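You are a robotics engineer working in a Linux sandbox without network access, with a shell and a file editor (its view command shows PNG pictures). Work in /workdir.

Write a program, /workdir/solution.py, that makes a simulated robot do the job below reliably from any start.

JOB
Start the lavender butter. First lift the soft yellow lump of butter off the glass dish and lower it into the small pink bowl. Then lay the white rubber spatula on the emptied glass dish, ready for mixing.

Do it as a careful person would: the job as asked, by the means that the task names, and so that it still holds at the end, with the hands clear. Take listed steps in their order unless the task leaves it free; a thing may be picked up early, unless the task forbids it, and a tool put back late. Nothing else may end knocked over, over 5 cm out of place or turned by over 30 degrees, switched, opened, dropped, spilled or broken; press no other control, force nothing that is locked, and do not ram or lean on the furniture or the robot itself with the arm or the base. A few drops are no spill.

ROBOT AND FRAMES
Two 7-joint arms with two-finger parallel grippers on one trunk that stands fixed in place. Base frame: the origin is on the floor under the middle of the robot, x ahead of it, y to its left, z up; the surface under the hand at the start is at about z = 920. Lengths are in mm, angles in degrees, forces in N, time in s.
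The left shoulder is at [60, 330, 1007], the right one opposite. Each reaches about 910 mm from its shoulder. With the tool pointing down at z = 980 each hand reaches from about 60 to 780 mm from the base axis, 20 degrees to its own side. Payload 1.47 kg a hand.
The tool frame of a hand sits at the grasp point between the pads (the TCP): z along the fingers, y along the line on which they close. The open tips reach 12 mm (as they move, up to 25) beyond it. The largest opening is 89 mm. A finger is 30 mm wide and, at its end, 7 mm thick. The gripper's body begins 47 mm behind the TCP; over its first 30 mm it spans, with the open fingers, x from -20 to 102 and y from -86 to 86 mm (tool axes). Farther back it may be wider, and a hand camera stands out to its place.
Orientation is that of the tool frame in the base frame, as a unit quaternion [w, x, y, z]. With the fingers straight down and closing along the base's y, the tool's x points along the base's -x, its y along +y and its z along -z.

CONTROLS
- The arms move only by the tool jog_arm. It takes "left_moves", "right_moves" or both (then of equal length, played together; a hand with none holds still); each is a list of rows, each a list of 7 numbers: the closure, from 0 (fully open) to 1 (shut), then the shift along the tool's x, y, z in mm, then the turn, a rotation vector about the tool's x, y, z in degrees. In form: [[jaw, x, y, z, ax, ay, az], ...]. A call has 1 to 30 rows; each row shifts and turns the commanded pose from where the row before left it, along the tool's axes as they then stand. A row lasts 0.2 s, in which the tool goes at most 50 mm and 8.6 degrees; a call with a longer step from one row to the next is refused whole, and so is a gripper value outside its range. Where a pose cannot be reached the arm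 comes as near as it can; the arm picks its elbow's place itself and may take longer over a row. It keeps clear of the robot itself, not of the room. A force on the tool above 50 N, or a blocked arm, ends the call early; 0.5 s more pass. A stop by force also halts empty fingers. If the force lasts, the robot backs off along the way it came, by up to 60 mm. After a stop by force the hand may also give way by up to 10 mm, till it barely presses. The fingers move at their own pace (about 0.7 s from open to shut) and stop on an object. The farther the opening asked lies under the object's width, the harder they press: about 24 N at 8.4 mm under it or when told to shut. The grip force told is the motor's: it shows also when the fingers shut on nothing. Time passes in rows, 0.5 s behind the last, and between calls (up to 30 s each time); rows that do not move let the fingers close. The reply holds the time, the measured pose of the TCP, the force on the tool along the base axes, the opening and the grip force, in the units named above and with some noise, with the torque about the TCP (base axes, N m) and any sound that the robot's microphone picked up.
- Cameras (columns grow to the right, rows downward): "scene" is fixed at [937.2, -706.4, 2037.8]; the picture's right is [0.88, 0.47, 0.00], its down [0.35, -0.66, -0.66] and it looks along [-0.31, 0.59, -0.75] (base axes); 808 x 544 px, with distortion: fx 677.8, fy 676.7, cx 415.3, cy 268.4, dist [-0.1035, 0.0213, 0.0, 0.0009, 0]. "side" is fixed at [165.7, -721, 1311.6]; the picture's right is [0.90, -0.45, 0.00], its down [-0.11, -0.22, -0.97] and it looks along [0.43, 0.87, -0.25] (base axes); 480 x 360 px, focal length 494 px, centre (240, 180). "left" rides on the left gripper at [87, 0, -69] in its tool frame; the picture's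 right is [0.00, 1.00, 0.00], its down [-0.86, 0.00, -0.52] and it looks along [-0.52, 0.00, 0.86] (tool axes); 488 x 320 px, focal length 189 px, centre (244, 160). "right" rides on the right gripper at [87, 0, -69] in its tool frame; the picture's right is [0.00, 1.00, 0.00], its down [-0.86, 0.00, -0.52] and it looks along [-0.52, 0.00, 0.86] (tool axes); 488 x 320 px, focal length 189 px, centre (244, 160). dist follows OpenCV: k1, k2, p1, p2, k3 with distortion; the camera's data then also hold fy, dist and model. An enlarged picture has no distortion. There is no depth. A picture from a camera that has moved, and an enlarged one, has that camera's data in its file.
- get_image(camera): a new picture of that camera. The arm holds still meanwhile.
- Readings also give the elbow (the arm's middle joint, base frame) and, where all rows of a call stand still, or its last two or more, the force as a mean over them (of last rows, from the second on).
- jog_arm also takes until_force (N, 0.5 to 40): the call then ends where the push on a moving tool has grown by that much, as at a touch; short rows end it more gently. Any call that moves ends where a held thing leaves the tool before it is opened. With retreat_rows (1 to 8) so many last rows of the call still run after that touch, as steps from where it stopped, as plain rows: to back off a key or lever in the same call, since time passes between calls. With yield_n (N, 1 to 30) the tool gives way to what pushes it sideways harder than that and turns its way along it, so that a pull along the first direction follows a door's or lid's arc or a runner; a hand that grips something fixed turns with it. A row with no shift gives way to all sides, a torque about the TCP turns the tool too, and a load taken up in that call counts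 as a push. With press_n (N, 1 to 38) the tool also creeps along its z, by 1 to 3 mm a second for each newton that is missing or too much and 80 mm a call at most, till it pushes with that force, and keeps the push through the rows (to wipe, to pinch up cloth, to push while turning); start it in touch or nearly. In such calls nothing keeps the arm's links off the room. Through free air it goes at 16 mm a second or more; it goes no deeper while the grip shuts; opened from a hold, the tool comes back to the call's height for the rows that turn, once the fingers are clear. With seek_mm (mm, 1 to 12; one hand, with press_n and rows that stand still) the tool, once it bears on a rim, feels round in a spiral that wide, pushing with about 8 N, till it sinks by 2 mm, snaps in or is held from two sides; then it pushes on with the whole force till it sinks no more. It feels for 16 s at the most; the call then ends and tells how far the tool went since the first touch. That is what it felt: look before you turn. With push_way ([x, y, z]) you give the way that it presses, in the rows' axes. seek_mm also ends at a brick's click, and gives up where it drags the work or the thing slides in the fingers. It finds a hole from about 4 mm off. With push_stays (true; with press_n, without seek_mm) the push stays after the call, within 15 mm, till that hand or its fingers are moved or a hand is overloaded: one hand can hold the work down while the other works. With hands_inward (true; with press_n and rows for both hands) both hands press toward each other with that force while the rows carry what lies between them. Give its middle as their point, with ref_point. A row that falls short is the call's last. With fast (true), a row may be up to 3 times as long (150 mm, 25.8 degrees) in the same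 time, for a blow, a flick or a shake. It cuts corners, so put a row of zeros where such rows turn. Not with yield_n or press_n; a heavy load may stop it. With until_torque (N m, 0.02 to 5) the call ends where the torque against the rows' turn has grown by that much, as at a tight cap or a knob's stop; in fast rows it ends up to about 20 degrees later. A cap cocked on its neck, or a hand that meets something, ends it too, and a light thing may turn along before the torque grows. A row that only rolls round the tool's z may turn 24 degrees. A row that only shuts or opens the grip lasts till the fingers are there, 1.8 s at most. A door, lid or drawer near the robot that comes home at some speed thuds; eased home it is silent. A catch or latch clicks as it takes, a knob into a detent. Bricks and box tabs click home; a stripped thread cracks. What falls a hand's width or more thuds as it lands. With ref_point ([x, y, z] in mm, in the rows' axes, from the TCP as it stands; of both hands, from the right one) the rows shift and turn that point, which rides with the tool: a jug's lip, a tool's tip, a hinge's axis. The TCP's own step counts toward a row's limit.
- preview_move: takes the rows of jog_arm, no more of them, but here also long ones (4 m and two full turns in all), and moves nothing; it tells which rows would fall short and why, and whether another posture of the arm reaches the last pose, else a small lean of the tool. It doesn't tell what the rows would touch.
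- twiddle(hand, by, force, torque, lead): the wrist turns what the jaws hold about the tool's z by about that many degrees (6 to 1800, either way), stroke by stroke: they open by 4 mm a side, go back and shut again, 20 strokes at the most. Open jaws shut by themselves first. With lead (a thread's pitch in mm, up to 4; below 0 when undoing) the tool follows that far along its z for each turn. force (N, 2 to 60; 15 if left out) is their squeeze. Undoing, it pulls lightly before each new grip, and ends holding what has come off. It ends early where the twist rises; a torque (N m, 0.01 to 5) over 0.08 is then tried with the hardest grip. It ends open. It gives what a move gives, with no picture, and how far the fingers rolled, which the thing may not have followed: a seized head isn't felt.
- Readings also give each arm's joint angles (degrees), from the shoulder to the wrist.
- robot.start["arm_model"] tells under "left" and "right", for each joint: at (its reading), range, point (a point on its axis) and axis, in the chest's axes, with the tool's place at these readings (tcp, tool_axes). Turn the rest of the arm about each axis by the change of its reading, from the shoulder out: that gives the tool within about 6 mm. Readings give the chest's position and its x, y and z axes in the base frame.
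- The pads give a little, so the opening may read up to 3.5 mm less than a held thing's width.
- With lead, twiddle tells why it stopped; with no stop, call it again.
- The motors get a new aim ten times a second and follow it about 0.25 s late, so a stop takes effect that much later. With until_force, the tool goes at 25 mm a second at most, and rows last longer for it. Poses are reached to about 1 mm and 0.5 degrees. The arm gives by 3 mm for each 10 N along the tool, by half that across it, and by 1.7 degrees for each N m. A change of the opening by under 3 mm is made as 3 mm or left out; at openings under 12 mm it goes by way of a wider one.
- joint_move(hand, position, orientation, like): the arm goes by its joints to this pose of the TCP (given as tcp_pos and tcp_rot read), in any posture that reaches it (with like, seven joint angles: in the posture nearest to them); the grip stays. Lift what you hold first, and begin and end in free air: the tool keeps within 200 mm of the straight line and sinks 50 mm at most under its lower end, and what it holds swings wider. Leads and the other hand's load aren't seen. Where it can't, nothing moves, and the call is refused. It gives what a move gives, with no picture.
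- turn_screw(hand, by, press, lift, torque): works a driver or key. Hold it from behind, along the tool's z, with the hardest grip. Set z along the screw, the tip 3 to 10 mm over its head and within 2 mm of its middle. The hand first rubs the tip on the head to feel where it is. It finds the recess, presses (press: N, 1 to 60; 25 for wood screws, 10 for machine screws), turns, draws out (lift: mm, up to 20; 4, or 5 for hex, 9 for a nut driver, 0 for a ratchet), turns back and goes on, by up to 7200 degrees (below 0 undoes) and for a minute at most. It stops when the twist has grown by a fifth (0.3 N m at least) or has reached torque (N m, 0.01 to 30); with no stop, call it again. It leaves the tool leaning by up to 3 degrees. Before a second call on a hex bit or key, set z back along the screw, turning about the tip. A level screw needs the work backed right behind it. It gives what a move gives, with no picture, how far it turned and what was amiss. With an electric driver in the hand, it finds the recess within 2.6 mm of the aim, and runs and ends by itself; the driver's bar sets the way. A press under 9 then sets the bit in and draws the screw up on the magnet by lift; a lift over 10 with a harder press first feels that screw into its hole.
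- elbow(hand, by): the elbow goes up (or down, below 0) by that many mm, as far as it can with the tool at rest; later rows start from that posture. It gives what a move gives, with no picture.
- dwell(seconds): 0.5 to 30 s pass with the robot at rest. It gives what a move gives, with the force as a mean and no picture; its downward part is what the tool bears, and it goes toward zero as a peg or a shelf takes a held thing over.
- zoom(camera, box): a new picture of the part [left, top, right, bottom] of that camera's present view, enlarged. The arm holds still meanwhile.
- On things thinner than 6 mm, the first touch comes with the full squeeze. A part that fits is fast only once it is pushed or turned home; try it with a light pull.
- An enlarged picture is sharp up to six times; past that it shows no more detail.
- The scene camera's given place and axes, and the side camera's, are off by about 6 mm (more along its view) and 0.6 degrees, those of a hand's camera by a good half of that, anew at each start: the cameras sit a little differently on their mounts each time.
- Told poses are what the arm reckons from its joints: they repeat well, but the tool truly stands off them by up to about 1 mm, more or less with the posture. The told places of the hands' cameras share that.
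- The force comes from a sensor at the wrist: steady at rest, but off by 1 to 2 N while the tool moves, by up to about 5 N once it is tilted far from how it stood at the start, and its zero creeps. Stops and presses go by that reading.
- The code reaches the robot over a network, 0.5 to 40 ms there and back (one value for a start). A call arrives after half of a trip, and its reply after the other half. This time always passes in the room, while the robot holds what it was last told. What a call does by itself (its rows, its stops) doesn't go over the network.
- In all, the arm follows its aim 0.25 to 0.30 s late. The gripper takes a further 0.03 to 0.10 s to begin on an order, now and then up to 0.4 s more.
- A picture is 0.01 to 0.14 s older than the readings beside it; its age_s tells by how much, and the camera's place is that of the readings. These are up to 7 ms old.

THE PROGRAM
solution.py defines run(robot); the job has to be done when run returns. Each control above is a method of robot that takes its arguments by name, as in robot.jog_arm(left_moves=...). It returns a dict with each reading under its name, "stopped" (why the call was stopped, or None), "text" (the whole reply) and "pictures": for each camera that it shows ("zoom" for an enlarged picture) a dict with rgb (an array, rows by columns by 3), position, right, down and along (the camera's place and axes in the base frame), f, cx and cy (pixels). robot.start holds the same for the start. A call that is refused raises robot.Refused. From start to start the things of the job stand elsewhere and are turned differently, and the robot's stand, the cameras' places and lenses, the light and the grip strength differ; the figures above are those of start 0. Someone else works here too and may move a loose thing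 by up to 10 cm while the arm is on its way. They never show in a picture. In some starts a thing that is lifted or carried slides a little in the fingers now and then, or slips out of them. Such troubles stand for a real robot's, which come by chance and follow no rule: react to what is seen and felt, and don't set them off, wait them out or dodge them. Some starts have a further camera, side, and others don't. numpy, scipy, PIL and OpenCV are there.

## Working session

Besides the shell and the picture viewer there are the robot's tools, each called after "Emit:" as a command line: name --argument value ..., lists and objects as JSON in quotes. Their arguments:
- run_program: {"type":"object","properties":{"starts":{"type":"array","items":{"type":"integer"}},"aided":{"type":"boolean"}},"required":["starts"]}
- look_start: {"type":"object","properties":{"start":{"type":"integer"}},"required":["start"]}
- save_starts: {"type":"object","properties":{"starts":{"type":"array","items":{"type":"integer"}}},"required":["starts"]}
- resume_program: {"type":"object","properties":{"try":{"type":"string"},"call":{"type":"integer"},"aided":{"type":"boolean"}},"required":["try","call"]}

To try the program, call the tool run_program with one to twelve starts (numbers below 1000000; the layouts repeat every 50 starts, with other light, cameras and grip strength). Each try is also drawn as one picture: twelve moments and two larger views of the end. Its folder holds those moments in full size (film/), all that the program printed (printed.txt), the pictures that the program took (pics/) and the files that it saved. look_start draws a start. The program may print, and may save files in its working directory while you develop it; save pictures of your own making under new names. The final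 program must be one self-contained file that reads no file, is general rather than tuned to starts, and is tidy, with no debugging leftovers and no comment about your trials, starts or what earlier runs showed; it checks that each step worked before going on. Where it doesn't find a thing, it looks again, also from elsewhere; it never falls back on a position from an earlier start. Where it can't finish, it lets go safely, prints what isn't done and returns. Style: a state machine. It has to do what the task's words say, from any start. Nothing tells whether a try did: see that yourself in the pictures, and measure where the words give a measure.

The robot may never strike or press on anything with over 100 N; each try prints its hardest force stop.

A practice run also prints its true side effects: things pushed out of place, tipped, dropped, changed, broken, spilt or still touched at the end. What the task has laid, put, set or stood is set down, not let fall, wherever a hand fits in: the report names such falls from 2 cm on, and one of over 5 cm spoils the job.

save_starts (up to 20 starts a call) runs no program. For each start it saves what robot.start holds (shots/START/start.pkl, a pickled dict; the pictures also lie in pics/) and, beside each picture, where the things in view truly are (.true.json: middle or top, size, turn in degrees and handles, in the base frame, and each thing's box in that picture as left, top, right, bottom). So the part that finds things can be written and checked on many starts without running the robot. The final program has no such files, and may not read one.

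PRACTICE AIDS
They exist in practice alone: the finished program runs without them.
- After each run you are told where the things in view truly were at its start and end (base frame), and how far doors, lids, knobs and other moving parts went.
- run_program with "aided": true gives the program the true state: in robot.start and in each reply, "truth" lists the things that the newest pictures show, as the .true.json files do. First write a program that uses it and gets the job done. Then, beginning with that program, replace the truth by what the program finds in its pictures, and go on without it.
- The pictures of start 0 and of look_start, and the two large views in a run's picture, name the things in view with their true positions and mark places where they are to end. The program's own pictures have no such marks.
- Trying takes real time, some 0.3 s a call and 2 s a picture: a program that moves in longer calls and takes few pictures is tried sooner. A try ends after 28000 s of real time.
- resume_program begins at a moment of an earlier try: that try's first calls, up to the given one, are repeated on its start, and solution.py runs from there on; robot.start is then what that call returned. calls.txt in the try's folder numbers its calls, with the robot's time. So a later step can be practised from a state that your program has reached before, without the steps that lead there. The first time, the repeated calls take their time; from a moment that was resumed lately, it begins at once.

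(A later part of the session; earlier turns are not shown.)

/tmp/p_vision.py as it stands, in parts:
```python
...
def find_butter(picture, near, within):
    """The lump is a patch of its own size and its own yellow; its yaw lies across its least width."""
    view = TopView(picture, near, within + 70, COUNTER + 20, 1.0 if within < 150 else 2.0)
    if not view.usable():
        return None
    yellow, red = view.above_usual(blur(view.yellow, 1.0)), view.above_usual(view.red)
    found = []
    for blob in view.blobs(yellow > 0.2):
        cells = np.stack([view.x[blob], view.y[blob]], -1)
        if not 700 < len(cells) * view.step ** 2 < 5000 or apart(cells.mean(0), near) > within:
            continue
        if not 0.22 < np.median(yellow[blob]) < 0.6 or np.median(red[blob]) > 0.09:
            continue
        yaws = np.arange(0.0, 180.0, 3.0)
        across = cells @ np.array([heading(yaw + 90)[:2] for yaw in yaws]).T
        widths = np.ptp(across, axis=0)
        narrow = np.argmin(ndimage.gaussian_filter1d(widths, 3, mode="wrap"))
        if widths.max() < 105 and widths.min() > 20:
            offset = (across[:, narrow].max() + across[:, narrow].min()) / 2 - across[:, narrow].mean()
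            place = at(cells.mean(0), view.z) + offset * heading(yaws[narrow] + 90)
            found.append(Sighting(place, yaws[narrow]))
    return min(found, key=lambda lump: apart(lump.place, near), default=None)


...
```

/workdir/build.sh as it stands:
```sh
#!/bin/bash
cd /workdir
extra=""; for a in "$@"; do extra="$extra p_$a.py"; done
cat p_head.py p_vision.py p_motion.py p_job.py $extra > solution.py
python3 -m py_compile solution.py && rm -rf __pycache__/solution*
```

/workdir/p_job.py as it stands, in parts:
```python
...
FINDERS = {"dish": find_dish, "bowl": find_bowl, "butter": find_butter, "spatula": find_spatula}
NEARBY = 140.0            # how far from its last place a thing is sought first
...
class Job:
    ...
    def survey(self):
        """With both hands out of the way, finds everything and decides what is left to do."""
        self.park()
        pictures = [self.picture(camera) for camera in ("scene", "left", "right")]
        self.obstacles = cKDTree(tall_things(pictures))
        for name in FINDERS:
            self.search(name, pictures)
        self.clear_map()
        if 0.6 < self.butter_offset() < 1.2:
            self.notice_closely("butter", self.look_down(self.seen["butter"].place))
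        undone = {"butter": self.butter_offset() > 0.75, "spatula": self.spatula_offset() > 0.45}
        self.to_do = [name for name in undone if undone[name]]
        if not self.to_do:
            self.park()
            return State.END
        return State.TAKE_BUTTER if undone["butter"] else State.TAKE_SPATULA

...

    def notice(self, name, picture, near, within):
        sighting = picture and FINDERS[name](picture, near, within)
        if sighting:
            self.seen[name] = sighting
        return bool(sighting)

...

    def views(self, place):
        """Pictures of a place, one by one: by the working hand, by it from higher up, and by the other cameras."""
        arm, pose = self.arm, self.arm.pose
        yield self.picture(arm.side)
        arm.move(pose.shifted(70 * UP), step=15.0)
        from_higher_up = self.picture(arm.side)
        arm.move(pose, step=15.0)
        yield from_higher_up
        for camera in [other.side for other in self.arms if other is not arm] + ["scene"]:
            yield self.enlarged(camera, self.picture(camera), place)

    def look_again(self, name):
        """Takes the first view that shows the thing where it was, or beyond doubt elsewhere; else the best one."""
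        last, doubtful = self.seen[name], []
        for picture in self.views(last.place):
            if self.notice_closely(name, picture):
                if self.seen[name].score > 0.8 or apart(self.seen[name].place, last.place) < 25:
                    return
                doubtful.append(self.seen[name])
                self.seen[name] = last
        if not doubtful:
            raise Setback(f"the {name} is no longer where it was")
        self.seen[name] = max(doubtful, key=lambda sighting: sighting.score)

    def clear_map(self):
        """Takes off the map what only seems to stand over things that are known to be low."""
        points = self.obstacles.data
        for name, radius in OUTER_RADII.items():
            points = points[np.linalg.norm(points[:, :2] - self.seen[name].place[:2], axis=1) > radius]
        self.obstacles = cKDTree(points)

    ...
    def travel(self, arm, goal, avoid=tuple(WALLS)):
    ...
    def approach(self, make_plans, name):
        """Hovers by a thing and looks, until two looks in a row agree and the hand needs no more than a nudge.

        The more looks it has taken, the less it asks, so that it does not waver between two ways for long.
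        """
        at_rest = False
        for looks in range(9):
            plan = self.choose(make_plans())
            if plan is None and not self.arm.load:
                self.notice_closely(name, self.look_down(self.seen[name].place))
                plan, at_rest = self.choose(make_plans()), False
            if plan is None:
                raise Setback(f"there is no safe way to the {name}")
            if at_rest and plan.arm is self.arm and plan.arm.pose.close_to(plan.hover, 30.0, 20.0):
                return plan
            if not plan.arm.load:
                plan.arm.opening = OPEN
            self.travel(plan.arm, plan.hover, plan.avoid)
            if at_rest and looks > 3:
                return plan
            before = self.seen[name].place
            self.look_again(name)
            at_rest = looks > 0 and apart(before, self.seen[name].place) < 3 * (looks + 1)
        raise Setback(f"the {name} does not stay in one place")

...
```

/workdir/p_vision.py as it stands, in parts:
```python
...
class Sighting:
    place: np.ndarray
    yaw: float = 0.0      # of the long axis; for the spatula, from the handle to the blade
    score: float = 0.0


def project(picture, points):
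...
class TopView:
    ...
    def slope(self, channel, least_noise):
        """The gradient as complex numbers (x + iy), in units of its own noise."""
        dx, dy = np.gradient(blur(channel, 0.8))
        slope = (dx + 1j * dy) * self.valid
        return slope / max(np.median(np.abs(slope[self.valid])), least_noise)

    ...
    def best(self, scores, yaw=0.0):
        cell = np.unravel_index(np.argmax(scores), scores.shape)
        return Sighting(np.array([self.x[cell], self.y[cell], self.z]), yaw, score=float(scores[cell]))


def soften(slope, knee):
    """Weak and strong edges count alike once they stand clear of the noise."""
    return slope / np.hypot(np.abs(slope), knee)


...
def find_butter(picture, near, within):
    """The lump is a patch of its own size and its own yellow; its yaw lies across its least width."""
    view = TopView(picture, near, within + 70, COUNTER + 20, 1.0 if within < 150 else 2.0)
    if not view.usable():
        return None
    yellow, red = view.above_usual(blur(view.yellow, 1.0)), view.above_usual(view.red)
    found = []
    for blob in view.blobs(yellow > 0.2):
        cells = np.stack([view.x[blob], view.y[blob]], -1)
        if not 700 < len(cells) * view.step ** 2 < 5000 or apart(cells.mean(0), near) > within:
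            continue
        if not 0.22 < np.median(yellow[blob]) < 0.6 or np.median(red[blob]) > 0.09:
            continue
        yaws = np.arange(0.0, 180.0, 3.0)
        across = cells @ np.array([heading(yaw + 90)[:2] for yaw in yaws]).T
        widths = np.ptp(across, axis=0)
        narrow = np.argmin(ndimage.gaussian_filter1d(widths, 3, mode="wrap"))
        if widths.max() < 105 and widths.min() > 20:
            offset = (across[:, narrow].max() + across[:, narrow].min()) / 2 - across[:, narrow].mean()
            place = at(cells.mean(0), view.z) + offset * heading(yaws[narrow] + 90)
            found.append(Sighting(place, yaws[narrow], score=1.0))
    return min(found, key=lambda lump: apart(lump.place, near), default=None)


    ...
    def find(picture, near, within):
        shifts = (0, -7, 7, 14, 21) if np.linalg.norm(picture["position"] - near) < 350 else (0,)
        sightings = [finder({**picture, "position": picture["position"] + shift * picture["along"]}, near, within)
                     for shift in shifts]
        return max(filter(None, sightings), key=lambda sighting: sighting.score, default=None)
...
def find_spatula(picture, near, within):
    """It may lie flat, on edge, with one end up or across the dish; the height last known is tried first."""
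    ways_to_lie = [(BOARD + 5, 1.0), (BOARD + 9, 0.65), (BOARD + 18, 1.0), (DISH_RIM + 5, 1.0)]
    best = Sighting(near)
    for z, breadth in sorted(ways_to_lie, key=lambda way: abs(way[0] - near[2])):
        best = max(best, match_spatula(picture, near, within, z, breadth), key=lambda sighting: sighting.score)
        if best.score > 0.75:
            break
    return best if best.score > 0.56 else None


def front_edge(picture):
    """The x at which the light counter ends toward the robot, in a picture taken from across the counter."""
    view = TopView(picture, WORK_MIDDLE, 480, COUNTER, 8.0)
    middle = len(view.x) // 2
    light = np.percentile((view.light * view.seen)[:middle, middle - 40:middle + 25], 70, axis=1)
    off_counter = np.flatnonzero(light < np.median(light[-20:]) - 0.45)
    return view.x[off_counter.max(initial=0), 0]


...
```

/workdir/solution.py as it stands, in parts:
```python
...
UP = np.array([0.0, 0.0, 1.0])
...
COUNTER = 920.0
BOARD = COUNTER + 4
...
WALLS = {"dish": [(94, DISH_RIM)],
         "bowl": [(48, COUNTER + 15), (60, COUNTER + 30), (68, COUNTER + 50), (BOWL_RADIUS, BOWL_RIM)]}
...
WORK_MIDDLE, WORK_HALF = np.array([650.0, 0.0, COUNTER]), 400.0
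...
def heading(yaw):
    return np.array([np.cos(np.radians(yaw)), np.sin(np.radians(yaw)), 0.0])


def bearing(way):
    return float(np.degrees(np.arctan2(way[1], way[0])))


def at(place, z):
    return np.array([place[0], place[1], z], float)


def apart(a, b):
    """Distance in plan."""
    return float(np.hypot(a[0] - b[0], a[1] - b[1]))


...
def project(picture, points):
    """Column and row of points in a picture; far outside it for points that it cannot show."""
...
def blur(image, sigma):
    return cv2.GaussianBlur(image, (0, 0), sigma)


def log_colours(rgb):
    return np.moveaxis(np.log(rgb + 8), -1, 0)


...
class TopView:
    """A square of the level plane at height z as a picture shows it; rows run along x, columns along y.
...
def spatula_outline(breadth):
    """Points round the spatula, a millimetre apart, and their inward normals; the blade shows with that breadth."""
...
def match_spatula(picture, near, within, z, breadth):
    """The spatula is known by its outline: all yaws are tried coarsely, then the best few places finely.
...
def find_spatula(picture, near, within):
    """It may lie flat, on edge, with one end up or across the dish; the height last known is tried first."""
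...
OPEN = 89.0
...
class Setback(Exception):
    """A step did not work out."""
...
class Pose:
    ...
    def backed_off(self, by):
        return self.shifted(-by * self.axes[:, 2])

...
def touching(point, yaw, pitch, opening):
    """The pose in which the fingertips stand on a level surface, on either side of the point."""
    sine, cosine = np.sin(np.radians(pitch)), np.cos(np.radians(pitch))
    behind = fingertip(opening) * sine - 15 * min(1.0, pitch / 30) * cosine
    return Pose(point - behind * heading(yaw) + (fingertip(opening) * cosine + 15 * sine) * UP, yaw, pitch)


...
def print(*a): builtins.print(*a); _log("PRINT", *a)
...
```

```bash
cd /workdir && python3 -c "
from PIL import Image
d='runs/023_start251/pics/'
im=Image.new('RGB',(1296,640))
im.paste(Image.open(d+'007_scene.png'),(0,0)); im.paste(Image.open(d+'008_left.png'),(808,0)); im.paste(Image.open(d+'009_right.png'),(808,320)); im.save('v.png')"
```

```text
(no output)
```

View /workdir/v.png

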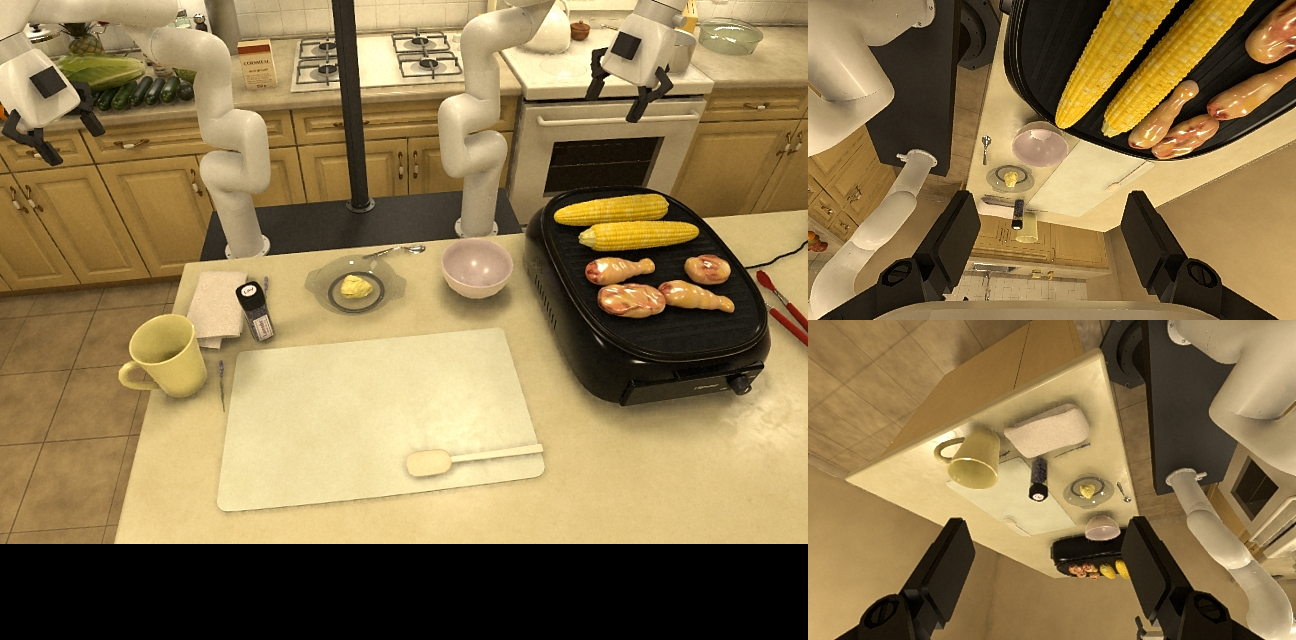

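```bash
cd /workdir && ls *.py | tr '\n' ' '; cat > ld.py <<'E'
import json, numpy as np
from PIL import Image
def load(path):
    j=json.load(open(path+'.json')); p={k:(np.array(v) if isinstance(v,list) else v) for k,v in j.items()}
    p['rgb']=np.array(Image.open(path+'.png').convert('RGB')); return p
E
cat runs/023_start251/pics/007_scene.json | head -c 600; echo; export OMP_NUM_THREADS=1 OPENBLAS_NUM_THREADS=1; ./build.sh; cat > d1.py <<'E'
from solution import *
from ld import load
p=load('runs/023_start251/pics/007_scene')
for z in (929,933):
    print(match_spatula(p,np.array([830.,145,z]),40,z,1.0), match_spatula(p,WORK_MIDDLE,400,z,1.0))
v=TopView(p,np.array([840.,145,929]),150,929,1.25)
def n(a): 
    lo,hi=np.percentile(a,[1,99]); return np.clip((a-lo)/(hi-lo)*255,0,255).astype(np.uint8)
cv2.imwrite('v.png',cv2.resize(np.hstack([n(v.light),n(v.red),n(v.yellow)]),None,fx=1.7,fy=1.7))
E
python3 d1.py
```

```text
cov.py dev.py ev1.py g1.py hm.py kin.py lib0.py mont.py o1.py o2.py o3.py o4.py o5.py o6.py o7.py o8.py o9.py p_dev.py p_drop.py p_head.py p_hook.py p_job.py p_motion.py p_near.py p_tilt.py p_vision.py pics.py pl.py reach.py solution.py t1.py t2.py t3.py t4.py tbl.py {"position": [1156.0, 6.2, 1673.5], "right": [0.1339, 0.991, 0.0], "down": [0.6982, -0.0943, -0.7097], "along": [-0.7033, 0.095, -0.7045], "f": 502.1, "cx": 415.3, "cy": 268.4, "fy": 501.2, "dist": [-0.1035, 0.0213, 0.0, 0.0009, 0], "model": "radial", "age_s": 0.05}
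Sighting(place=array([835.  , 143.75, 929.  ]), yaw=np.float64(270.0), score=0.47088757157325745) Sighting(place=array([336.25,  75.  , 929.  ]), yaw=np.float64(269.0), score=0.43569034337997437)
Sighting(place=array([836.25, 142.5 , 933.  ]), yaw=np.float64(270.0), score=0.45246976613998413) Sighting(place=array([340.  ,  76.25, 933.  ]), yaw=np.float64(270.0), score=0.43328946828842163)
```

View /workdir/v.png

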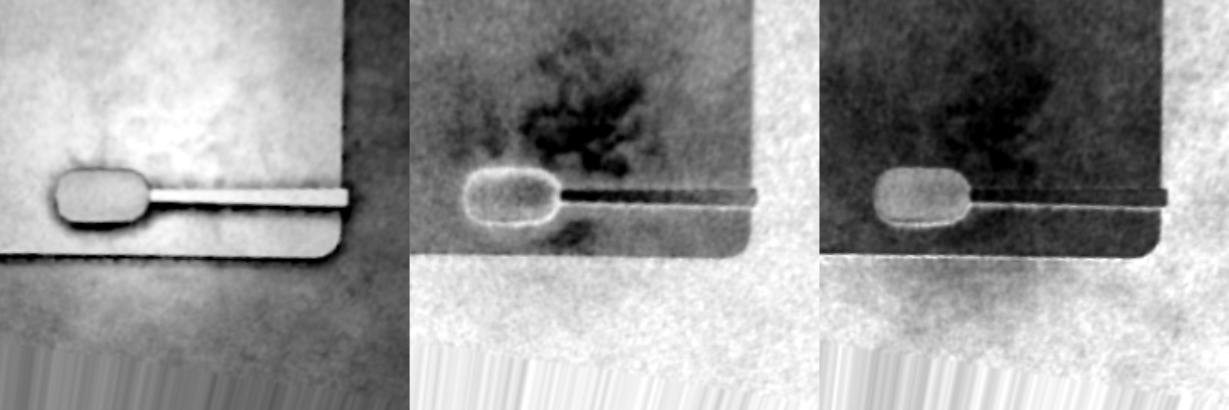

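```bash
cd /workdir && export OMP_NUM_THREADS=1 OPENBLAS_NUM_THREADS=1; for f in runs/01[3-9]*/log.txt runs/02*/log.txt; do grep -m1 "find spatula" $f | sed -E 's/.* 400 //; s/.*, ([0-9.]+)\)/\1/' ; done | sort | uniq -c | awk '{printf "%s:%s ", $2,$1}'; echo; ls shots | wc -l; cat ev1.py | head -40; cat > d1.py <<'E'
import solution as S
from solution import *
from ld import load
p=load('runs/023_start251/pics/007_scene')
for b in (1.0,0.95,0.9,0.85,0.8):
    print(b, match_spatula(p,np.array([830.,145,929]),40,929,b))
for c in ('008_left','009_right'):
    print(c, find_spatula(load('runs/023_start251/pics/'+c),WORK_MIDDLE,400))
E
python3 d1.py
```

```text
find:1 0.57:1 0.86:1 0.87:1 0.88:2 0.89:3 0.9:2 0.91:4 0.92:3 0.93:5 0.94:6 0.95:17 0.96:11 0.97:19 0.98:6 
50
import sys,time,re
from dev import truths,pickle,os
src=open('p_head.py').read()+open('p_vision.py').read()
src=re.sub(r'score > 0\.\d+ else None','score > 0.0 else None',src)
exec(src)
from multiprocessing import Pool
cv2.setNumThreads(1)
F={'butter lump':find_butter,'small bowl':find_bowl,'glass dish':find_dish,'rubber spatula':find_spatula}
names=[n for n in F if any(a in n for a in sys.argv[1:])]
def one(s):
    d=pickle.load(open(f'shots/{s}/start.pkl','rb')); T=truths(s); out=[]
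    for n in names:
        for cn,c in d['pictures'].items():
            r=F[n](c,WORK_MIDDLE,WORK_HALF); t=T[n]
            out.append((n,cn,s,apart(r.place,t['centre']) if r else -1,r.score if r else 0,wrap(r.yaw-t.get('yaw',0)) if r else 0))
    return out
t0=time.time()
R=sum(Pool(2).map(one,sorted(int(x) for x in os.listdir('shots'))),[])
for n in names:
    for cn in('scene','side','left','right'):
        r=[x for x in R if x[0]==n and x[1]==cn]
        ok=lambda x: 0<=x[3]<45 and (n!='rubber spatula' or abs(x[5])<10)
        g=[x for x in r if ok(x)]; b=[x for x in r if not ok(x)]
        print(n,cn,'good',len(g),'err med/max %.1f %.1f'%(np.median([x[3] for x in g]),max(x[3] for x in g)),'scores',np.round(sorted(x[4] for x in g)[:5],2),'med %.2f'%np.median([x[4] for x in g]),'bad',[(x[2],round(x[3]),round(x[4],2)) for x in sorted(b,key=lambda x:-x[4])[:6]])
print(time.time()-t0)
1.0 Sighting(place=array([835.  , 143.75, 929.  ]), yaw=np.float64(270.0), score=0.47088757157325745)
0.95 Sighting(place=array([835. , 142.5, 929. ]), yaw=np.float64(270.0), score=0.7546916007995605)
0.9 Sighting(place=array([835.  , 143.75, 929.  ]), yaw=np.float64(270.0), score=0.781848132610321)
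0.85 Sighting(place=array([833.75, 143.75, 929.  ]), yaw=np.float64(270.0), score=0.7670313119888306)
0.8 Sighting(place=array([833.75, 143.75, 929.  ]), yaw=np.float64(270.0), score=0.7383881211280823)
008_left Sighting(place=array([822.5, 142.5, 929. ]), yaw=np.float64(270.0), score=0.8116618990898132)
009_right Sighting(place=array([837.5 , 141.25, 929.  ]), yaw=np.float64(270.0), score=0.6423861384391785)
```

```bash
cd /workdir && python3 - <<'E'
j=open('p_job.py').read()
a=j.index('    def notice(self, name, picture, near, within):'); b=j.index('    def views(self, place):')
j=j[:a]+'''    def notice(self, name, views, expected=None):
        """Seeks a thing in views, each a picture with a place and a radius, and gives the picture that showed it.

        It stops at a sighting that is sure, expected or borne out by another picture; else it takes the best one.
        """
        doubtful = [(expected, None)] if expected else []
        for picture, near, within in views:
            sighting = picture and FINDERS[name](picture, near, within)
            if not sighting:
                continue
            if sighting.sure or any(apart(sighting.place, other.place) < 25 for other, source in doubtful
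                                    if source is not picture):
                self.seen[name] = sighting
                return picture
            doubtful.append((sighting, picture))
        doubtful = [(sighting, picture) for sighting, picture in doubtful if picture]
        if not doubtful:
            return None
        self.seen[name], picture = max(doubtful, key=lambda find: find[0].score)
        return picture

    def notice_closely(self, name, pictures):
        """Finds a thing near its last place, and in the same picture the dish or bowl that stands next to it."""
        last = self.seen[name]
        picture = self.notice(name, ((picture, last.place, NEARBY) for picture in pictures), last)
        for vessel in WALLS:
            if 30 < apart(self.seen[vessel].place, self.seen[name].place) < 160:
                self.notice(vessel, [(picture, self.seen[vessel].place, 40.0)])
        return bool(picture)

    def look_down(self, spot):
        """A picture from well above a spot, by the nearer hand; None if that cannot get there."""
        arm = min(self.arms, key=lambda arm: apart(arm.shoulder, spot))
        try:
            self.travel(arm, touching(at(spot, COUNTER), bearing(spot - arm.shoulder), 30.0, OPEN).backed_off(260))
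        except Setback:
            return None
        return self.picture(arm.side)

    def search(self, name, pictures):
        """Tries the pictures at hand, then takes new ones from above, further and further from the last place."""
        last = self.seen.get(name) or (self.seen["dish"] if name == "butter" else None)
        near, radii = (last.place, (NEARBY, WORK_HALF)) if last else (WORK_MIDDLE, (WORK_HALF,))
        spots = [near] + [WORK_MIDDLE + (x, y, 0) for x in (-150, 150) for y in (-170, 170)]
        at_hand = [(picture, near, within) for within in radii for picture in pictures]
        from_above = ((self.look_down(spot), spot, 250.0) for spot in sorted(spots, key=lambda spot: apart(spot, near)))
        if not self.notice(name, itertools.chain(at_hand, from_above)):
            raise Setback(f"the {name} is not to be seen")

'''+j[b:]
a=j.index('    def look_again(self, name):'); b=j.index('    def clear_map(self):')
j=j[:a]+'''    def look_again(self, name):
        if not self.notice_closely(name, self.views(self.seen[name].place)):
            raise Setback(f"the {name} is no longer where it was")

'''+j[b:]
j=j.replace('self.notice_closely("butter", self.look_down(self.seen["butter"].place))','self.notice_closely("butter", [self.look_down(self.seen["butter"].place)])')
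j=j.replace('self.notice_closely(name, self.look_down(self.seen[name].place))','self.notice_closely(name, [self.look_down(self.seen[name].place)])')
open('p_job.py','w').write(j)
v=open('p_vision.py').read()
v=v.replace("found.append(Sighting(place, yaws[narrow], score=1.0))","found.append(Sighting(place, yaws[narrow]))")
v=v.replace("    score: float = 0.0\n","    score: float = 0.0\n    sure: bool = True\n")
v=v.replace("ways_to_lie = [(BOARD + 5, 1.0), (BOARD + 9, 0.65)","ways_to_lie = [(BOARD + 5, 1.0), (BOARD + 5, 0.9), (BOARD + 9, 0.65)")
v=v.replace("    return best if best.score > 0.56 else None","    return replace(best, sure=best.score > 0.78) if best.score > 0.56 else None")
open('p_vision.py','w').write(v)
E
./build.sh; export OMP_NUM_THREADS=1 OPENBLAS_NUM_THREADS=1; cat > d2.py <<'E'
from solution import *
import pickle,glob
from PIL import Image
rows=[]
for f in sorted(glob.glob('runs/023*/tilt.pkl')):
    d=pickle.load(open(f,'rb')); print(f[5:17],round(d['pitch']),d['along'],round(d['d']),d['tilts'], round(np.cos(np.radians(bearing(d['way'])-bearing(d['pics'][0]['position']-d['middle'])))))
    im=[p['rgb'][0:230,144:344] for p in d['pics']]
    while len(im)<4: im.append(im[0]*0)
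    rows.append(np.hstack(im))
while len(rows)%2: rows.append(rows[0]*0)
Image.fromarray(np.vstack([np.hstack(rows[i:i+2]) for i in range(0,len(rows),2)])).save('v.png')
E
python3 d2.py
```

```text
023_start250 50 12 -29 [1, 1, 1, 21] 1
023_start252 25 12 24 [1, 1, 0] -1
023_start253 30 12 21 [4, 4, 4, 14] -1
023_start254 40 12 -22 [3, 3, 1, 16] 1
023_start255 0 12 19 [1, 1, 1, 10] -1
023_start256 10 12 26 [1, 1, 1, 26] 1
023_start257 0 12 24 [3, 1, 1, 16] -1
023_start258 20 12 21 [1, 1, 1, 19] -1
023_start259 20 12 -18 [2, 2, 2, 11] 1
023_start260 25 12 -18 [1, 2, 0, 17] -1
023_start261 35 12 -24 [2, 2, 2, 20] 1
```

View /workdir/v.png

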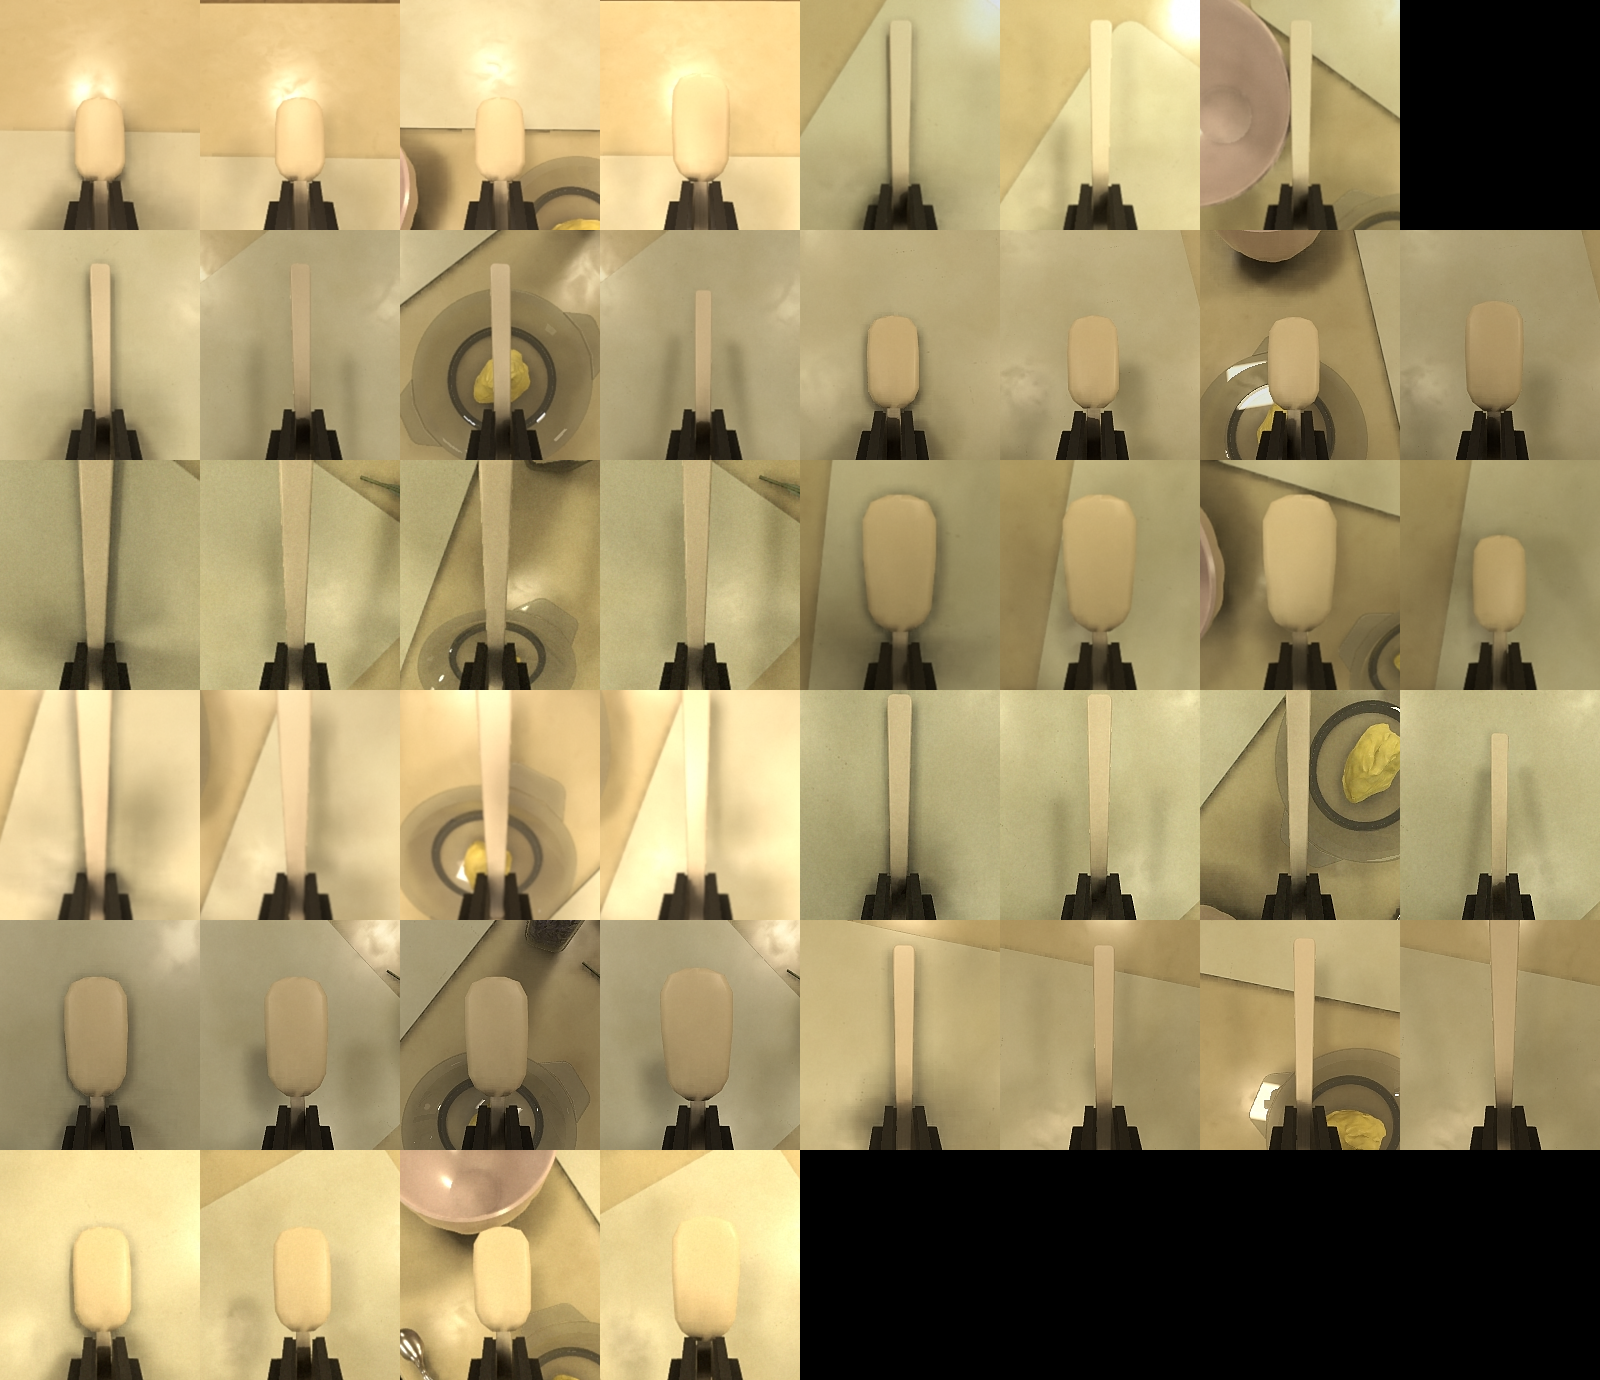

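```bash
cd /workdir && cat >> p_vision.py <<'E'
E
python3 - <<'E'
v=open('/workdir/p_vision.py').read()
v=v.replace('''def front_edge(picture):''','''def swing_in_fingers(before, after, pivot, way):
    """How far the spatula has tipped about the grip between two pictures by the hand that holds it.

    The camera rides with the fingers, so the edges of the first picture show in the second at the same places
    once the camera is thought to have swung by as much.
    """
    def edges(picture):
        view = TopView(picture, pivot, 110, pivot[2], 0.8)
        along, across = ((view.x - pivot[0]) * x + (view.y - pivot[1]) * y for x, y in (way[:2], (-way[1], way[0])))
        slopes = [soften(view.slope(channel, 0.001), 5) for channel in (view.light, view.red, view.yellow)]
        return sum(slope ** 2 for slope in slopes) * (np.abs(across) < 28) * (np.abs(along) > 25)

    def likeness(tilt):
        turn = Rotation.from_rotvec(tilt * np.cross(UP, way), degrees=True).as_matrix()
        swung = {**before, "rgb": after["rgb"], "position": pivot + turn @ (before["position"] - pivot),
                 **{axis: turn @ before[axis] for axis in ("right", "down", "along")}}
        second = edges(swung)
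        return np.vdot(first, second).real / (np.linalg.norm(second) + 1.0)

    first = edges(before)
    return max(range(-45, 46, 3), key=likeness)


def front_edge(picture):''')
open('/workdir/p_vision.py','w').write(v)
E
./build.sh; export OMP_NUM_THREADS=1 OPENBLAS_NUM_THREADS=1; cat > d3.py <<'E'
import pickle,glob,time,re
src=open('solution.py').read().replace("    return max(range(-45, 46, 3), key=likeness)","    return np.array([likeness(t) for t in range(-45,46,3)])/np.linalg.norm(first)")
exec(src)
T=np.arange(-45,46,3)
for f in sorted(glob.glob('runs/02*/tilt.pkl')):
    d=pickle.load(open(f,'rb')); pivot=at(d['middle']+d['along']*d['way'],d['middle'][2]+5); out=[]; t0=time.time()
    for p,t in zip(d['pics'][1:],d['tilts'][1:]):
        s=swing_in_fingers(d['pics'][0],p,pivot,d['way'])
        out.append(f"true {t:3} est {T[s.argmax()]:3} near {s[abs(T)<=12].max():.2f} far {s[abs(T)>12].max():.2f}")
    print(f[9:17],round(d['pitch']),' | '.join(out), round(time.time()-t0,1))
E
python3 d3.py
```

```text
start250 50 true   1 est   0 near 0.59 far 0.33 | true   1 est   0 near 0.51 far 0.24 | true  21 est   0 near 0.38 far 0.30 1.1
start252 25 true   1 est   0 near 0.53 far 0.48 | true   0 est   0 near 0.51 far 0.48 0.7
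start253 30 true   4 est   0 near 0.73 far 0.47 | true   4 est   0 near 0.46 far 0.35 | true  14 est   0 near 0.50 far 0.35 1.0
start254 40 true   3 est   0 near 0.78 far 0.44 | true   1 est   0 near 0.52 far 0.32 | true  16 est   0 near 0.55 far 0.39 1.0
start255 0 true   1 est   0 near 0.45 far 0.31 | true   1 est   0 near 0.38 far 0.33 | true  10 est   0 near 0.50 far 0.30 1.0
start256 10 true   1 est   0 near 0.63 far 0.29 | true   1 est   0 near 0.47 far 0.21 | true  26 est -33 near 0.33 far 0.51 1.1
start257 0 true   1 est   0 near 0.51 far 0.40 | true   1 est -42 near 0.31 far 0.40 | true  16 est  33 near 0.42 far 0.46 1.0
start258 20 true   1 est   0 near 0.58 far 0.44 | true   1 est   0 near 0.42 far 0.40 | true  19 est  18 near 0.45 far 0.52 1.2
start259 20 true   2 est   0 near 0.68 far 0.41 | true   2 est   0 near 0.50 far 0.24 | true  11 est   0 near 0.48 far 0.40 1.1
start260 25 true   2 est   0 near 0.71 far 0.61 | true   0 est   0 near 0.49 far 0.40 | true  17 est   0 near 0.54 far 0.46 1.2
start261 35 true   2 est   0 near 0.71 far 0.53 | true   2 est   0 near 0.48 far 0.32 | true  20 est   0 near 0.46 far 0.35 1.1
```

```bash
cd /workdir && export OMP_NUM_THREADS=1 OPENBLAS_NUM_THREADS=1; cat > d4.py <<'E'
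from solution import *
import pickle,glob
cols=[]
for f in sorted(glob.glob('runs/023*/tilt.pkl')):
    d=pickle.load(open(f,'rb')); pivot=at(d['middle']+d['along']*d['way'],d['middle'][2]+5)
    if len(d['pics'])<4: continue
    ims=[]
    for k in (0,1,3):
        p={**d['pics'][0],'rgb':d['pics'][k]['rgb']}
        v=TopView(p,pivot,120,pivot[2],0.8)
        e=np.stack([abs(soften(v.slope(c,n),5))**2 for c,n in((v.light,0.001),(v.red,0.001),(v.yellow,0.001))],-1)
        M=cv2.getRotationMatrix2D((150,150),180-bearing(p['position']-pivot),1)
        ims.append(cv2.warpAffine((e*255).astype(np.uint8),M,(301,301))[:170,100:200])
    cols.append(np.hstack(ims))
cv2.imwrite('v.png',np.vstack([np.hstack(cols[:5]),np.hstack(cols[5:10])]))
E
python3 d4.py
```

```text
(no output)
```

View /workdir/v.png

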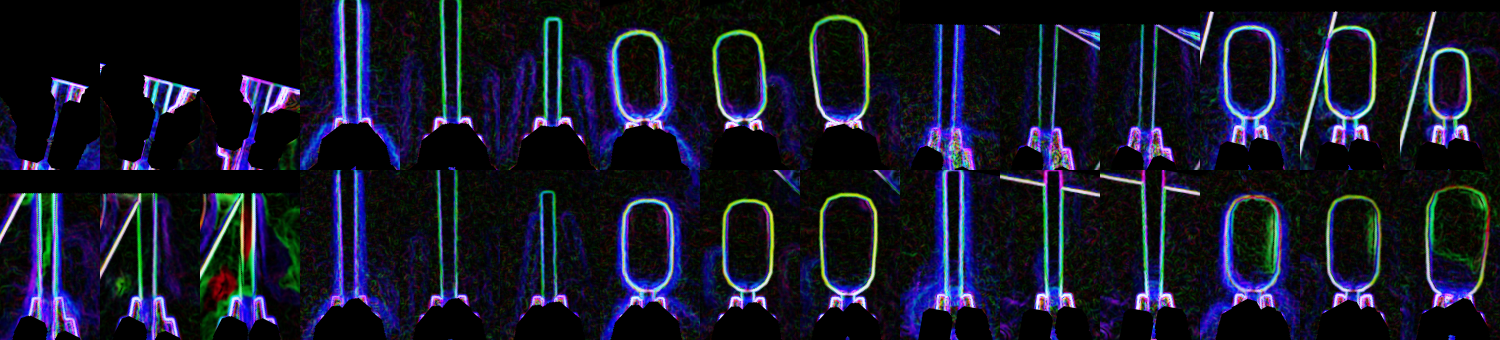

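```bash
cd /workdir && export OMP_NUM_THREADS=1 OPENBLAS_NUM_THREADS=1; cat > d5.py <<'E'
from solution import *
import pickle,glob,sys
T=np.arange(-45,46,3)
def sw(before, after, pivot, way, chans, knee, lo, mode):
    def edges(picture):
        view = TopView(picture, pivot, 130, pivot[2], 0.8)
        along, across = ((view.x - pivot[0]) * x + (view.y - pivot[1]) * y for x, y in (way[:2], (-way[1], way[0])))
        m=(np.abs(across) < 28) * (along > lo)
        return np.array([soften(view.slope(getattr(view,c), 0.001), knee)*m for c in chans])
    def likeness(tilt):
        turn = Rotation.from_rotvec(tilt * np.cross(UP, way), degrees=True).as_matrix()
        swung = {**before, "rgb": after["rgb"], "position": pivot + turn @ (before["position"] - pivot),
                 **{axis: turn @ before[axis] for axis in ("right", "down", "along")}}
        second = f(edges(swung))
        return np.vdot(first, second).real / (np.linalg.norm(second) + 1.0)/np.linalg.norm(first)
    f={'sq':lambda e:(e**2).sum(0),'lin':lambda e:e*abs(e)}[mode]
    first = f(edges(before))
    return np.array([likeness(t) for t in T])
for cfg in [(('red','yellow'),10,42,'sq'),(('red','yellow'),20,42,'lin'),(('red',),20,42,'lin')]:
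  print(cfg)
  for f in sorted(glob.glob('runs/02*/tilt.pkl')):
    d=pickle.load(open(f,'rb')); pivot=at(d['middle']+d['along']*d['way'],d['middle'][2]+5); out=[]
    P=d['pics'][0]; way=heading(bearing(np.cross(UP,P['right'])))
    if way@(-P['down'])<0: way=-way
    for p,t in zip(d['pics'][1:],d['tilts'][1:]):
        s=sw(P,p,pivot,way,*cfg)
        out.append(f"{t:3} est {T[s.argmax()]:3} {s[abs(T)<=9].max():.2f} {s[abs(T)>9].max():.2f}")
    print(f[14:17],'%2d'%round(d['pitch']),' | '.join(out))
E
python3 d5.py
```

```text
(('red', 'yellow'), 10, 42, 'sq')
250 50   1 est   0 0.48 0.20 |   1 est   0 0.27 0.24 |  21 est  -3 0.28 0.23
252 25   1 est -30 0.29 0.39 |   0 est  -3 0.41 0.39
253 30   4 est   0 0.78 0.69 |   4 est  -9 0.52 0.50 |  14 est -12 0.45 0.46
254 40   3 est   0 0.84 0.37 |   1 est  -3 0.43 0.25 |  16 est  12 0.45 0.59
255  0   1 est  -3 0.46 0.41 |   1 est  -3 0.43 0.35 |  10 est -12 0.49 0.50
256 10   1 est   0 0.70 0.18 |   1 est   0 0.29 0.18 |  26 est -33 0.16 0.74
257  0   1 est   0 0.36 0.34 |   1 est   0 0.41 0.31 |  16 est -33 0.40 0.54
258 20   1 est   0 0.73 0.53 |   1 est  -9 0.34 0.34 |  19 est -18 0.47 0.64
259 20   2 est   0 0.84 0.22 |   2 est   0 0.30 0.09 |  11 est   9 0.77 0.74
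260 25   2 est -15 0.52 0.57 |   0 est   3 0.44 0.42 |  17 est   9 0.47 0.47
261 35   2 est   0 0.62 0.43 |   2 est   0 0.38 0.17 |  20 est  -3 0.34 0.26
(('red', 'yellow'), 20, 42, 'lin')
250 50   1 est   0 0.47 0.11 |   1 est   0 0.17 0.09 |  21 est  18 0.11 0.26
252 25   1 est -30 0.20 0.24 |   0 est   0 0.23 0.14
253 30   4 est  -6 0.60 0.57 |   4 est   3 0.26 0.24 |  14 est  -6 0.30 0.29
254 40   3 est   0 0.78 0.26 |   1 est -45 0.09 0.15 |  16 est  12 0.33 0.48
255  0   1 est  -3 0.34 0.28 |   1 est   3 0.09 0.06 |  10 est -12 0.33 0.34
256 10   1 est   0 0.61 0.08 |   1 est   6 0.14 0.13 |  26 est -33 0.01 0.65
257  0   1 est -30 0.19 0.24 |   1 est   0 0.38 0.19 |  16 est  -6 0.23 0.20
258 20   1 est   0 0.48 0.34 |   1 est   3 0.15 0.13 |  19 est -18 0.21 0.39
259 20   2 est   0 0.75 0.13 |   2 est   6 0.05 0.04 |  11 est   9 0.68 0.66
260 25   2 est -15 0.45 0.49 |   0 est   3 0.29 0.19 |  17 est   9 0.41 0.41
261 35   2 est  -3 0.44 0.26 |   2 est   3 0.16 0.08 |  20 est   0 0.18 0.09
(('red',), 20, 42, 'lin')
250 50   1 est   0 0.55 0.12 |   1 est   0 0.23 0.16 |  21 est  15 0.10 0.24
252 25   1 est -30 0.12 0.30 |   0 est   9 0.05 0.05
253 30   4 est   0 0.67 0.62 |   4 est  12 -0.01 0.04 |  14 est -12 0.36 0.36
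254 40   3 est   0 0.82 0.24 |   1 est   0 0.19 0.16 |  16 est  12 0.34 0.50
255  0   1 est  -3 0.44 0.34 |   1 est  27 0.01 0.07 |  10 est  -9 0.41 0.41
256 10   1 est   0 0.69 0.09 |   1 est   6 0.17 0.17 |  26 est -33 0.01 0.67
257  0   1 est  -3 0.24 0.22 |   1 est   0 0.43 0.16 |  16 est  -3 0.25 0.19
258 20   1 est   0 0.54 0.39 |   1 est   6 0.06 0.05 |  19 est -18 0.24 0.43
259 20   2 est   0 0.79 0.13 |   2 est   3 0.05 0.02 |  11 est  12 0.69 0.69
260 25   2 est  -6 0.58 0.56 |   0 est   3 0.20 0.07 |  17 est   9 0.51 0.50
261 35   2 est  -3 0.49 0.22 |   2 est   3 0.24 0.06 |  20 est   3 0.18 0.09
```

```bash
cd /workdir && export OMP_NUM_THREADS=1 OPENBLAS_NUM_THREADS=1; cat > d6.py <<'E'
from solution import *
import pickle,glob,sys
def breadths(picture, places, halves):
    red, green, blue = log_colours(blur(picture["rgb"].astype(np.float32), 0.8))
    out=[]
    for (column,row),half in zip(places,halves):
        row=int(row)
        if row<6: continue
        columns=np.arange(-1.6*half-6,1.6*half+6,0.25)+column
        strength=0
        for channel in (red-green,(green-blue)/2):
            profile=np.gradient(channel[row-5:row+6].mean(0))
            strength=strength+ndimage.map_coordinates(profile,[columns],order=3)**2
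        mid=len(columns)//2
        out.append((mid+np.argmax(strength[mid:])-np.argmax(strength[:mid]))/4)
    return np.array(out)
for f in sorted(glob.glob('runs/02*/tilt.pkl')):
    d=pickle.load(open(f,'rb')); out=[]
    P=d['pics'][0]; way=d['way']; blade=way@(-P['down'])>0
    alongs=np.arange(58,99,8) if blade else -np.arange(30,101,10)
    pts=d['middle']+5*UP+alongs[:,None]*way
    places=np.stack(project(P,pts),-1); halves=(20 if blade else 6.5)*P['f']/((pts-P['position'])@P['along'])
    w0=breadths(P,places,halves)
    print(f[14:17],'%2d'%round(d['pitch']),blade, w0.round(), (2*halves).round()[:len(w0)])
    for p,t in zip(d['pics'][1:],d['tilts'][1:]):
        r=breadths(p,places,halves)/w0
        print('     ',t, r.round(2), '%.2f'%np.median(r))
E
python3 d6.py
```

```text
250 50 True [51. 51. 52. 51. 48. 28.] [53. 52. 51. 50. 49. 48.]
      1 [0.96 0.96 0.69 0.69 0.71 1.13] 0.83
      1 [0.96 0.95 0.81 0.96 0.98 1.6 ] 0.96
      21 [1.03 1.04 1.06 1.08 1.15 1.94] 1.07
252 25 False [18. 20. 18. 19. 20. 20. 20. 22.] [20. 20. 20. 20. 20. 21. 21. 21.]
      1 [1.13 0.94 1.03 1.01 1.03 1.2  0.98 0.95] 1.02
      0 [0.99 0.92 1.04 1.01 1.03 1.05 1.09 1.01] 1.02
253 30 False [20. 19. 20. 20. 20. 21. 20. 22.] [19. 19. 19. 19. 19. 19. 19. 19.]
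      4 [0.91 0.97 0.96 0.99 1.   0.98 1.02 0.98] 0.98
      4 [0.89 0.92 0.92 0.94 0.96 0.93 0.99 0.89] 0.93
      14 [0.86 0.91 0.91 0.89 0.88 0.86 0.86 1.1 ] 0.88
254 40 True [54. 53. 55. 54. 52. 44.] [56. 55. 55. 54. 54. 53.]
      3 [0.98 0.98 0.95 0.96 0.96 1.03] 0.97
      1 [0.96 1.   0.96 0.93 0.94 0.94] 0.95
      16 [1.05 1.08 1.07 1.1  1.13 1.33] 1.09
255  0 False [23. 24. 27. 30. 32. 34.] [25. 26. 28. 29. 31. 33.]
      1 [1.   0.93 0.93 0.91 0.92 0.95] 0.93
      1 [1.89 0.95 0.92 0.89 0.89 0.91] 0.91
      10 [0.91 0.86 0.87 0.8  0.81 0.84] 0.85
256 10 True [66. 69. 72. 75. 75. 75.] [69. 71. 73. 75. 78. 80.]
      1 [1.22 1.16 1.1  1.05 1.01 0.98] 1.07
      1 [0.96 0.98 1.06 0.97 0.97 0.98] 0.98
      26 [1.16 1.09 1.01 0.92 0.81 0.78] 0.96
257  0 False [25. 22. 30. 28. 26. 28.] [24. 26. 27. 29. 31. 33.]
      1 [0.92 1.11 0.91 1.05 1.22 1.42] 1.08
      1 [0.91 1.1  0.87 0.96 1.08 1.  ] 0.98
      16 [0.65 0.78 0.64 0.75 0.85 1.23] 0.76
258 20 False [20. 18. 20. 22. 23. 24. 24. 28.] [21. 21. 21. 22. 22. 22. 23. 23.]
      1 [0.94 1.11 1.08 0.99 1.01 1.02 0.99 0.94] 1.00
      1 [0.89 1.03 0.97 0.92 0.92 0.94 0.92 0.86] 0.92
      19 [0.84 0.92 0.9  0.8  0.77 0.78 0.73 1.23] 0.82
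259 20 True [62. 64. 66. 66. 65. 60.] [64. 65. 65. 66. 67. 68.]
      2 [0.97 0.97 0.96 0.97 0.97 1.  ] 0.97
      2 [1.01 0.96 0.95 0.96 0.96 0.93] 0.96
      11 [1.05 1.06 1.07 1.1  1.12 1.2 ] 1.09
260 25 False [20. 19. 21. 22. 23. 23. 23. 24.] [20. 20. 20. 20. 21. 21. 21. 21.]
      2 [0.97 1.03 0.94 0.97 0.92 0.96 0.98 0.83] 0.96
      0 [0.85 0.88 0.82 0.85 0.82 0.86 0.95 0.94] 0.85
      17 [1.   1.09 1.07 1.1  1.09 1.12 1.18 1.06] 1.09
261 35 True [55. 56. 56. 56. 56. 52.] [57. 57. 57. 57. 56. 56.]
      2 [1.04 1.03 0.96 0.96 0.95 1.07] 1.00
      2 [1.03 0.79 0.94 0.97 0.97 1.03] 0.97
      20 [1.17 1.18 1.23 1.23 1.14 1.18] 1.18
```

```bash
cd /workdir && export OMP_NUM_THREADS=1 OPENBLAS_NUM_THREADS=1; cat > d7.py <<'E'
from solution import *
import pickle,glob,sys
T=np.arange(-48,49,6)
def fits(picture, pivot, way, along, knee, wend):
    points, normals = spatula_outline(1.0)
    points = points - along
    side = np.sign(way @ (picture["position"] - pivot) - way @ picture["along"] * (picture["along"] @ (picture["position"] - pivot)))
    side = np.sign(-way@picture['down'])
    keep = points.real * side > 40
    points, normals = points[keep], normals[keep]
    weight = np.where(abs(normals.real) > 0.7, wend, 1.0)
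    across = np.cross(UP, way)
    red, green, blue = log_colours(blur(picture["rgb"].astype(np.float32), 1.0))
    sl=[]
    for c in (red-green, green-blue, (red+green+blue)/3):
        dy,dx=np.gradient(c); s=dx+1j*dy
        sl.append(soften(s/max(np.median(abs(s)),0.0005),knee)**2)
    field=sl[0]+sl[1]+0.0*sl[2]
    out=[]
    for tilt in T:
        d=way*np.cos(np.radians(tilt))+UP*np.sin(np.radians(tilt))*side; best=-1
        for da,dc,dy in itertools.product((-6,-3,0,3,6),np.arange(-3,3.1,0.6),(-0.02,-0.01,0,0.01,0.02)):
            q=points*(1+1j*dy)+complex(da,dc)
            P=lambda q:np.array(project(picture,pivot+q.real[:,None]*d+q.imag[:,None]*across))
            a,b=P(q),P(q+1j*normals); t=(b-a)[0]+1j*(b-a)[1]; n=1j*t/(abs(t)+1e-9)
            ok=(a[1]>2)&(a[1]<300)&(a[0]>2)&(a[0]<485)
            if ok.sum()<20: continue
            v=(field[a[1][ok].round().astype(int),a[0][ok].round().astype(int)]*(n[ok]**2).conj()).real
            best=max(best,(v*weight[ok]).sum()/weight[ok].sum())
        out.append(best)
    return np.array(out)
for cfg in [(12,3.0)]:
  print(cfg)
  for f in sorted(glob.glob('runs/02*/tilt.pkl')):
    d=pickle.load(open(f,'rb')); pivot=at(d['middle']+d['along']*d['way'],d['middle'][2]+5); out=[]
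    P=d['pics'][0]
    for p,t in zip(d['pics'],d['tilts']):
        s=fits({**P,'rgb':p['rgb']},pivot,d['way'],d['along'],*cfg)
        out.append(f"{t:3} est {T[s.argmax()]:3} {s[abs(T)<=12].max():.2f} {s[abs(T)>12].max():.2f}")
    print(f[14:17],'%2d'%round(d['pitch']),' | '.join(out))
E
time python3 d7.py
```

```text
(12, 3.0)
250 50   1 est   0 0.71 0.22 |   1 est  -6 0.71 0.21 |   1 est   0 0.35 0.17 |  21 est  12 0.47 0.39
252 25   1 est  -6 0.40 0.32 |   1 est   6 0.27 0.19 |   0 est  -6 0.68 0.56
253 30   4 est   0 0.44 0.30 |   4 est   0 0.28 0.21 |   4 est   0 0.53 0.51 |  14 est -12 0.28 0.25
254 40   3 est  -6 0.53 0.16 |   3 est  -6 0.46 0.21 |   1 est  -6 0.19 0.13 |  16 est   6 0.57 0.32
255  0   1 est   0 0.12 0.09 |   1 est   0 0.10 0.07 |   1 est  -6 0.16 0.13 |  10 est -12 0.11 0.11
256 10   1 est  -6 0.44 0.17 |   1 est  -6 0.31 0.15 |   1 est   0 0.23 0.20 |  26 est -36 0.13 0.45
257  0   3 est  -6 0.51 0.38 |   1 est   0 0.31 0.18 |   1 est  -6 0.52 0.38 |  16 est -24 0.51 0.83
258 20   1 est   0 0.22 0.13 |   1 est   0 0.15 0.10 |   1 est   0 0.22 0.14 |  19 est -24 0.09 0.13
259 20   2 est  -6 0.48 0.19 |   2 est  -6 0.52 0.18 |   2 est  -6 0.20 0.09 |  11 est   6 0.41 0.26
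260 25   1 est   0 0.43 0.34 |   2 est  -6 0.32 0.25 |   0 est -12 0.46 0.43 |  17 est  12 0.34 0.33
261 35   2 est   6 0.25 0.11 |   2 est   0 0.26 0.13 |   2 est   6 0.24 0.17 |  20 est  18 0.20 0.22
real	0m15.870s
user	0m15.708s
sys	0m0.140s
```

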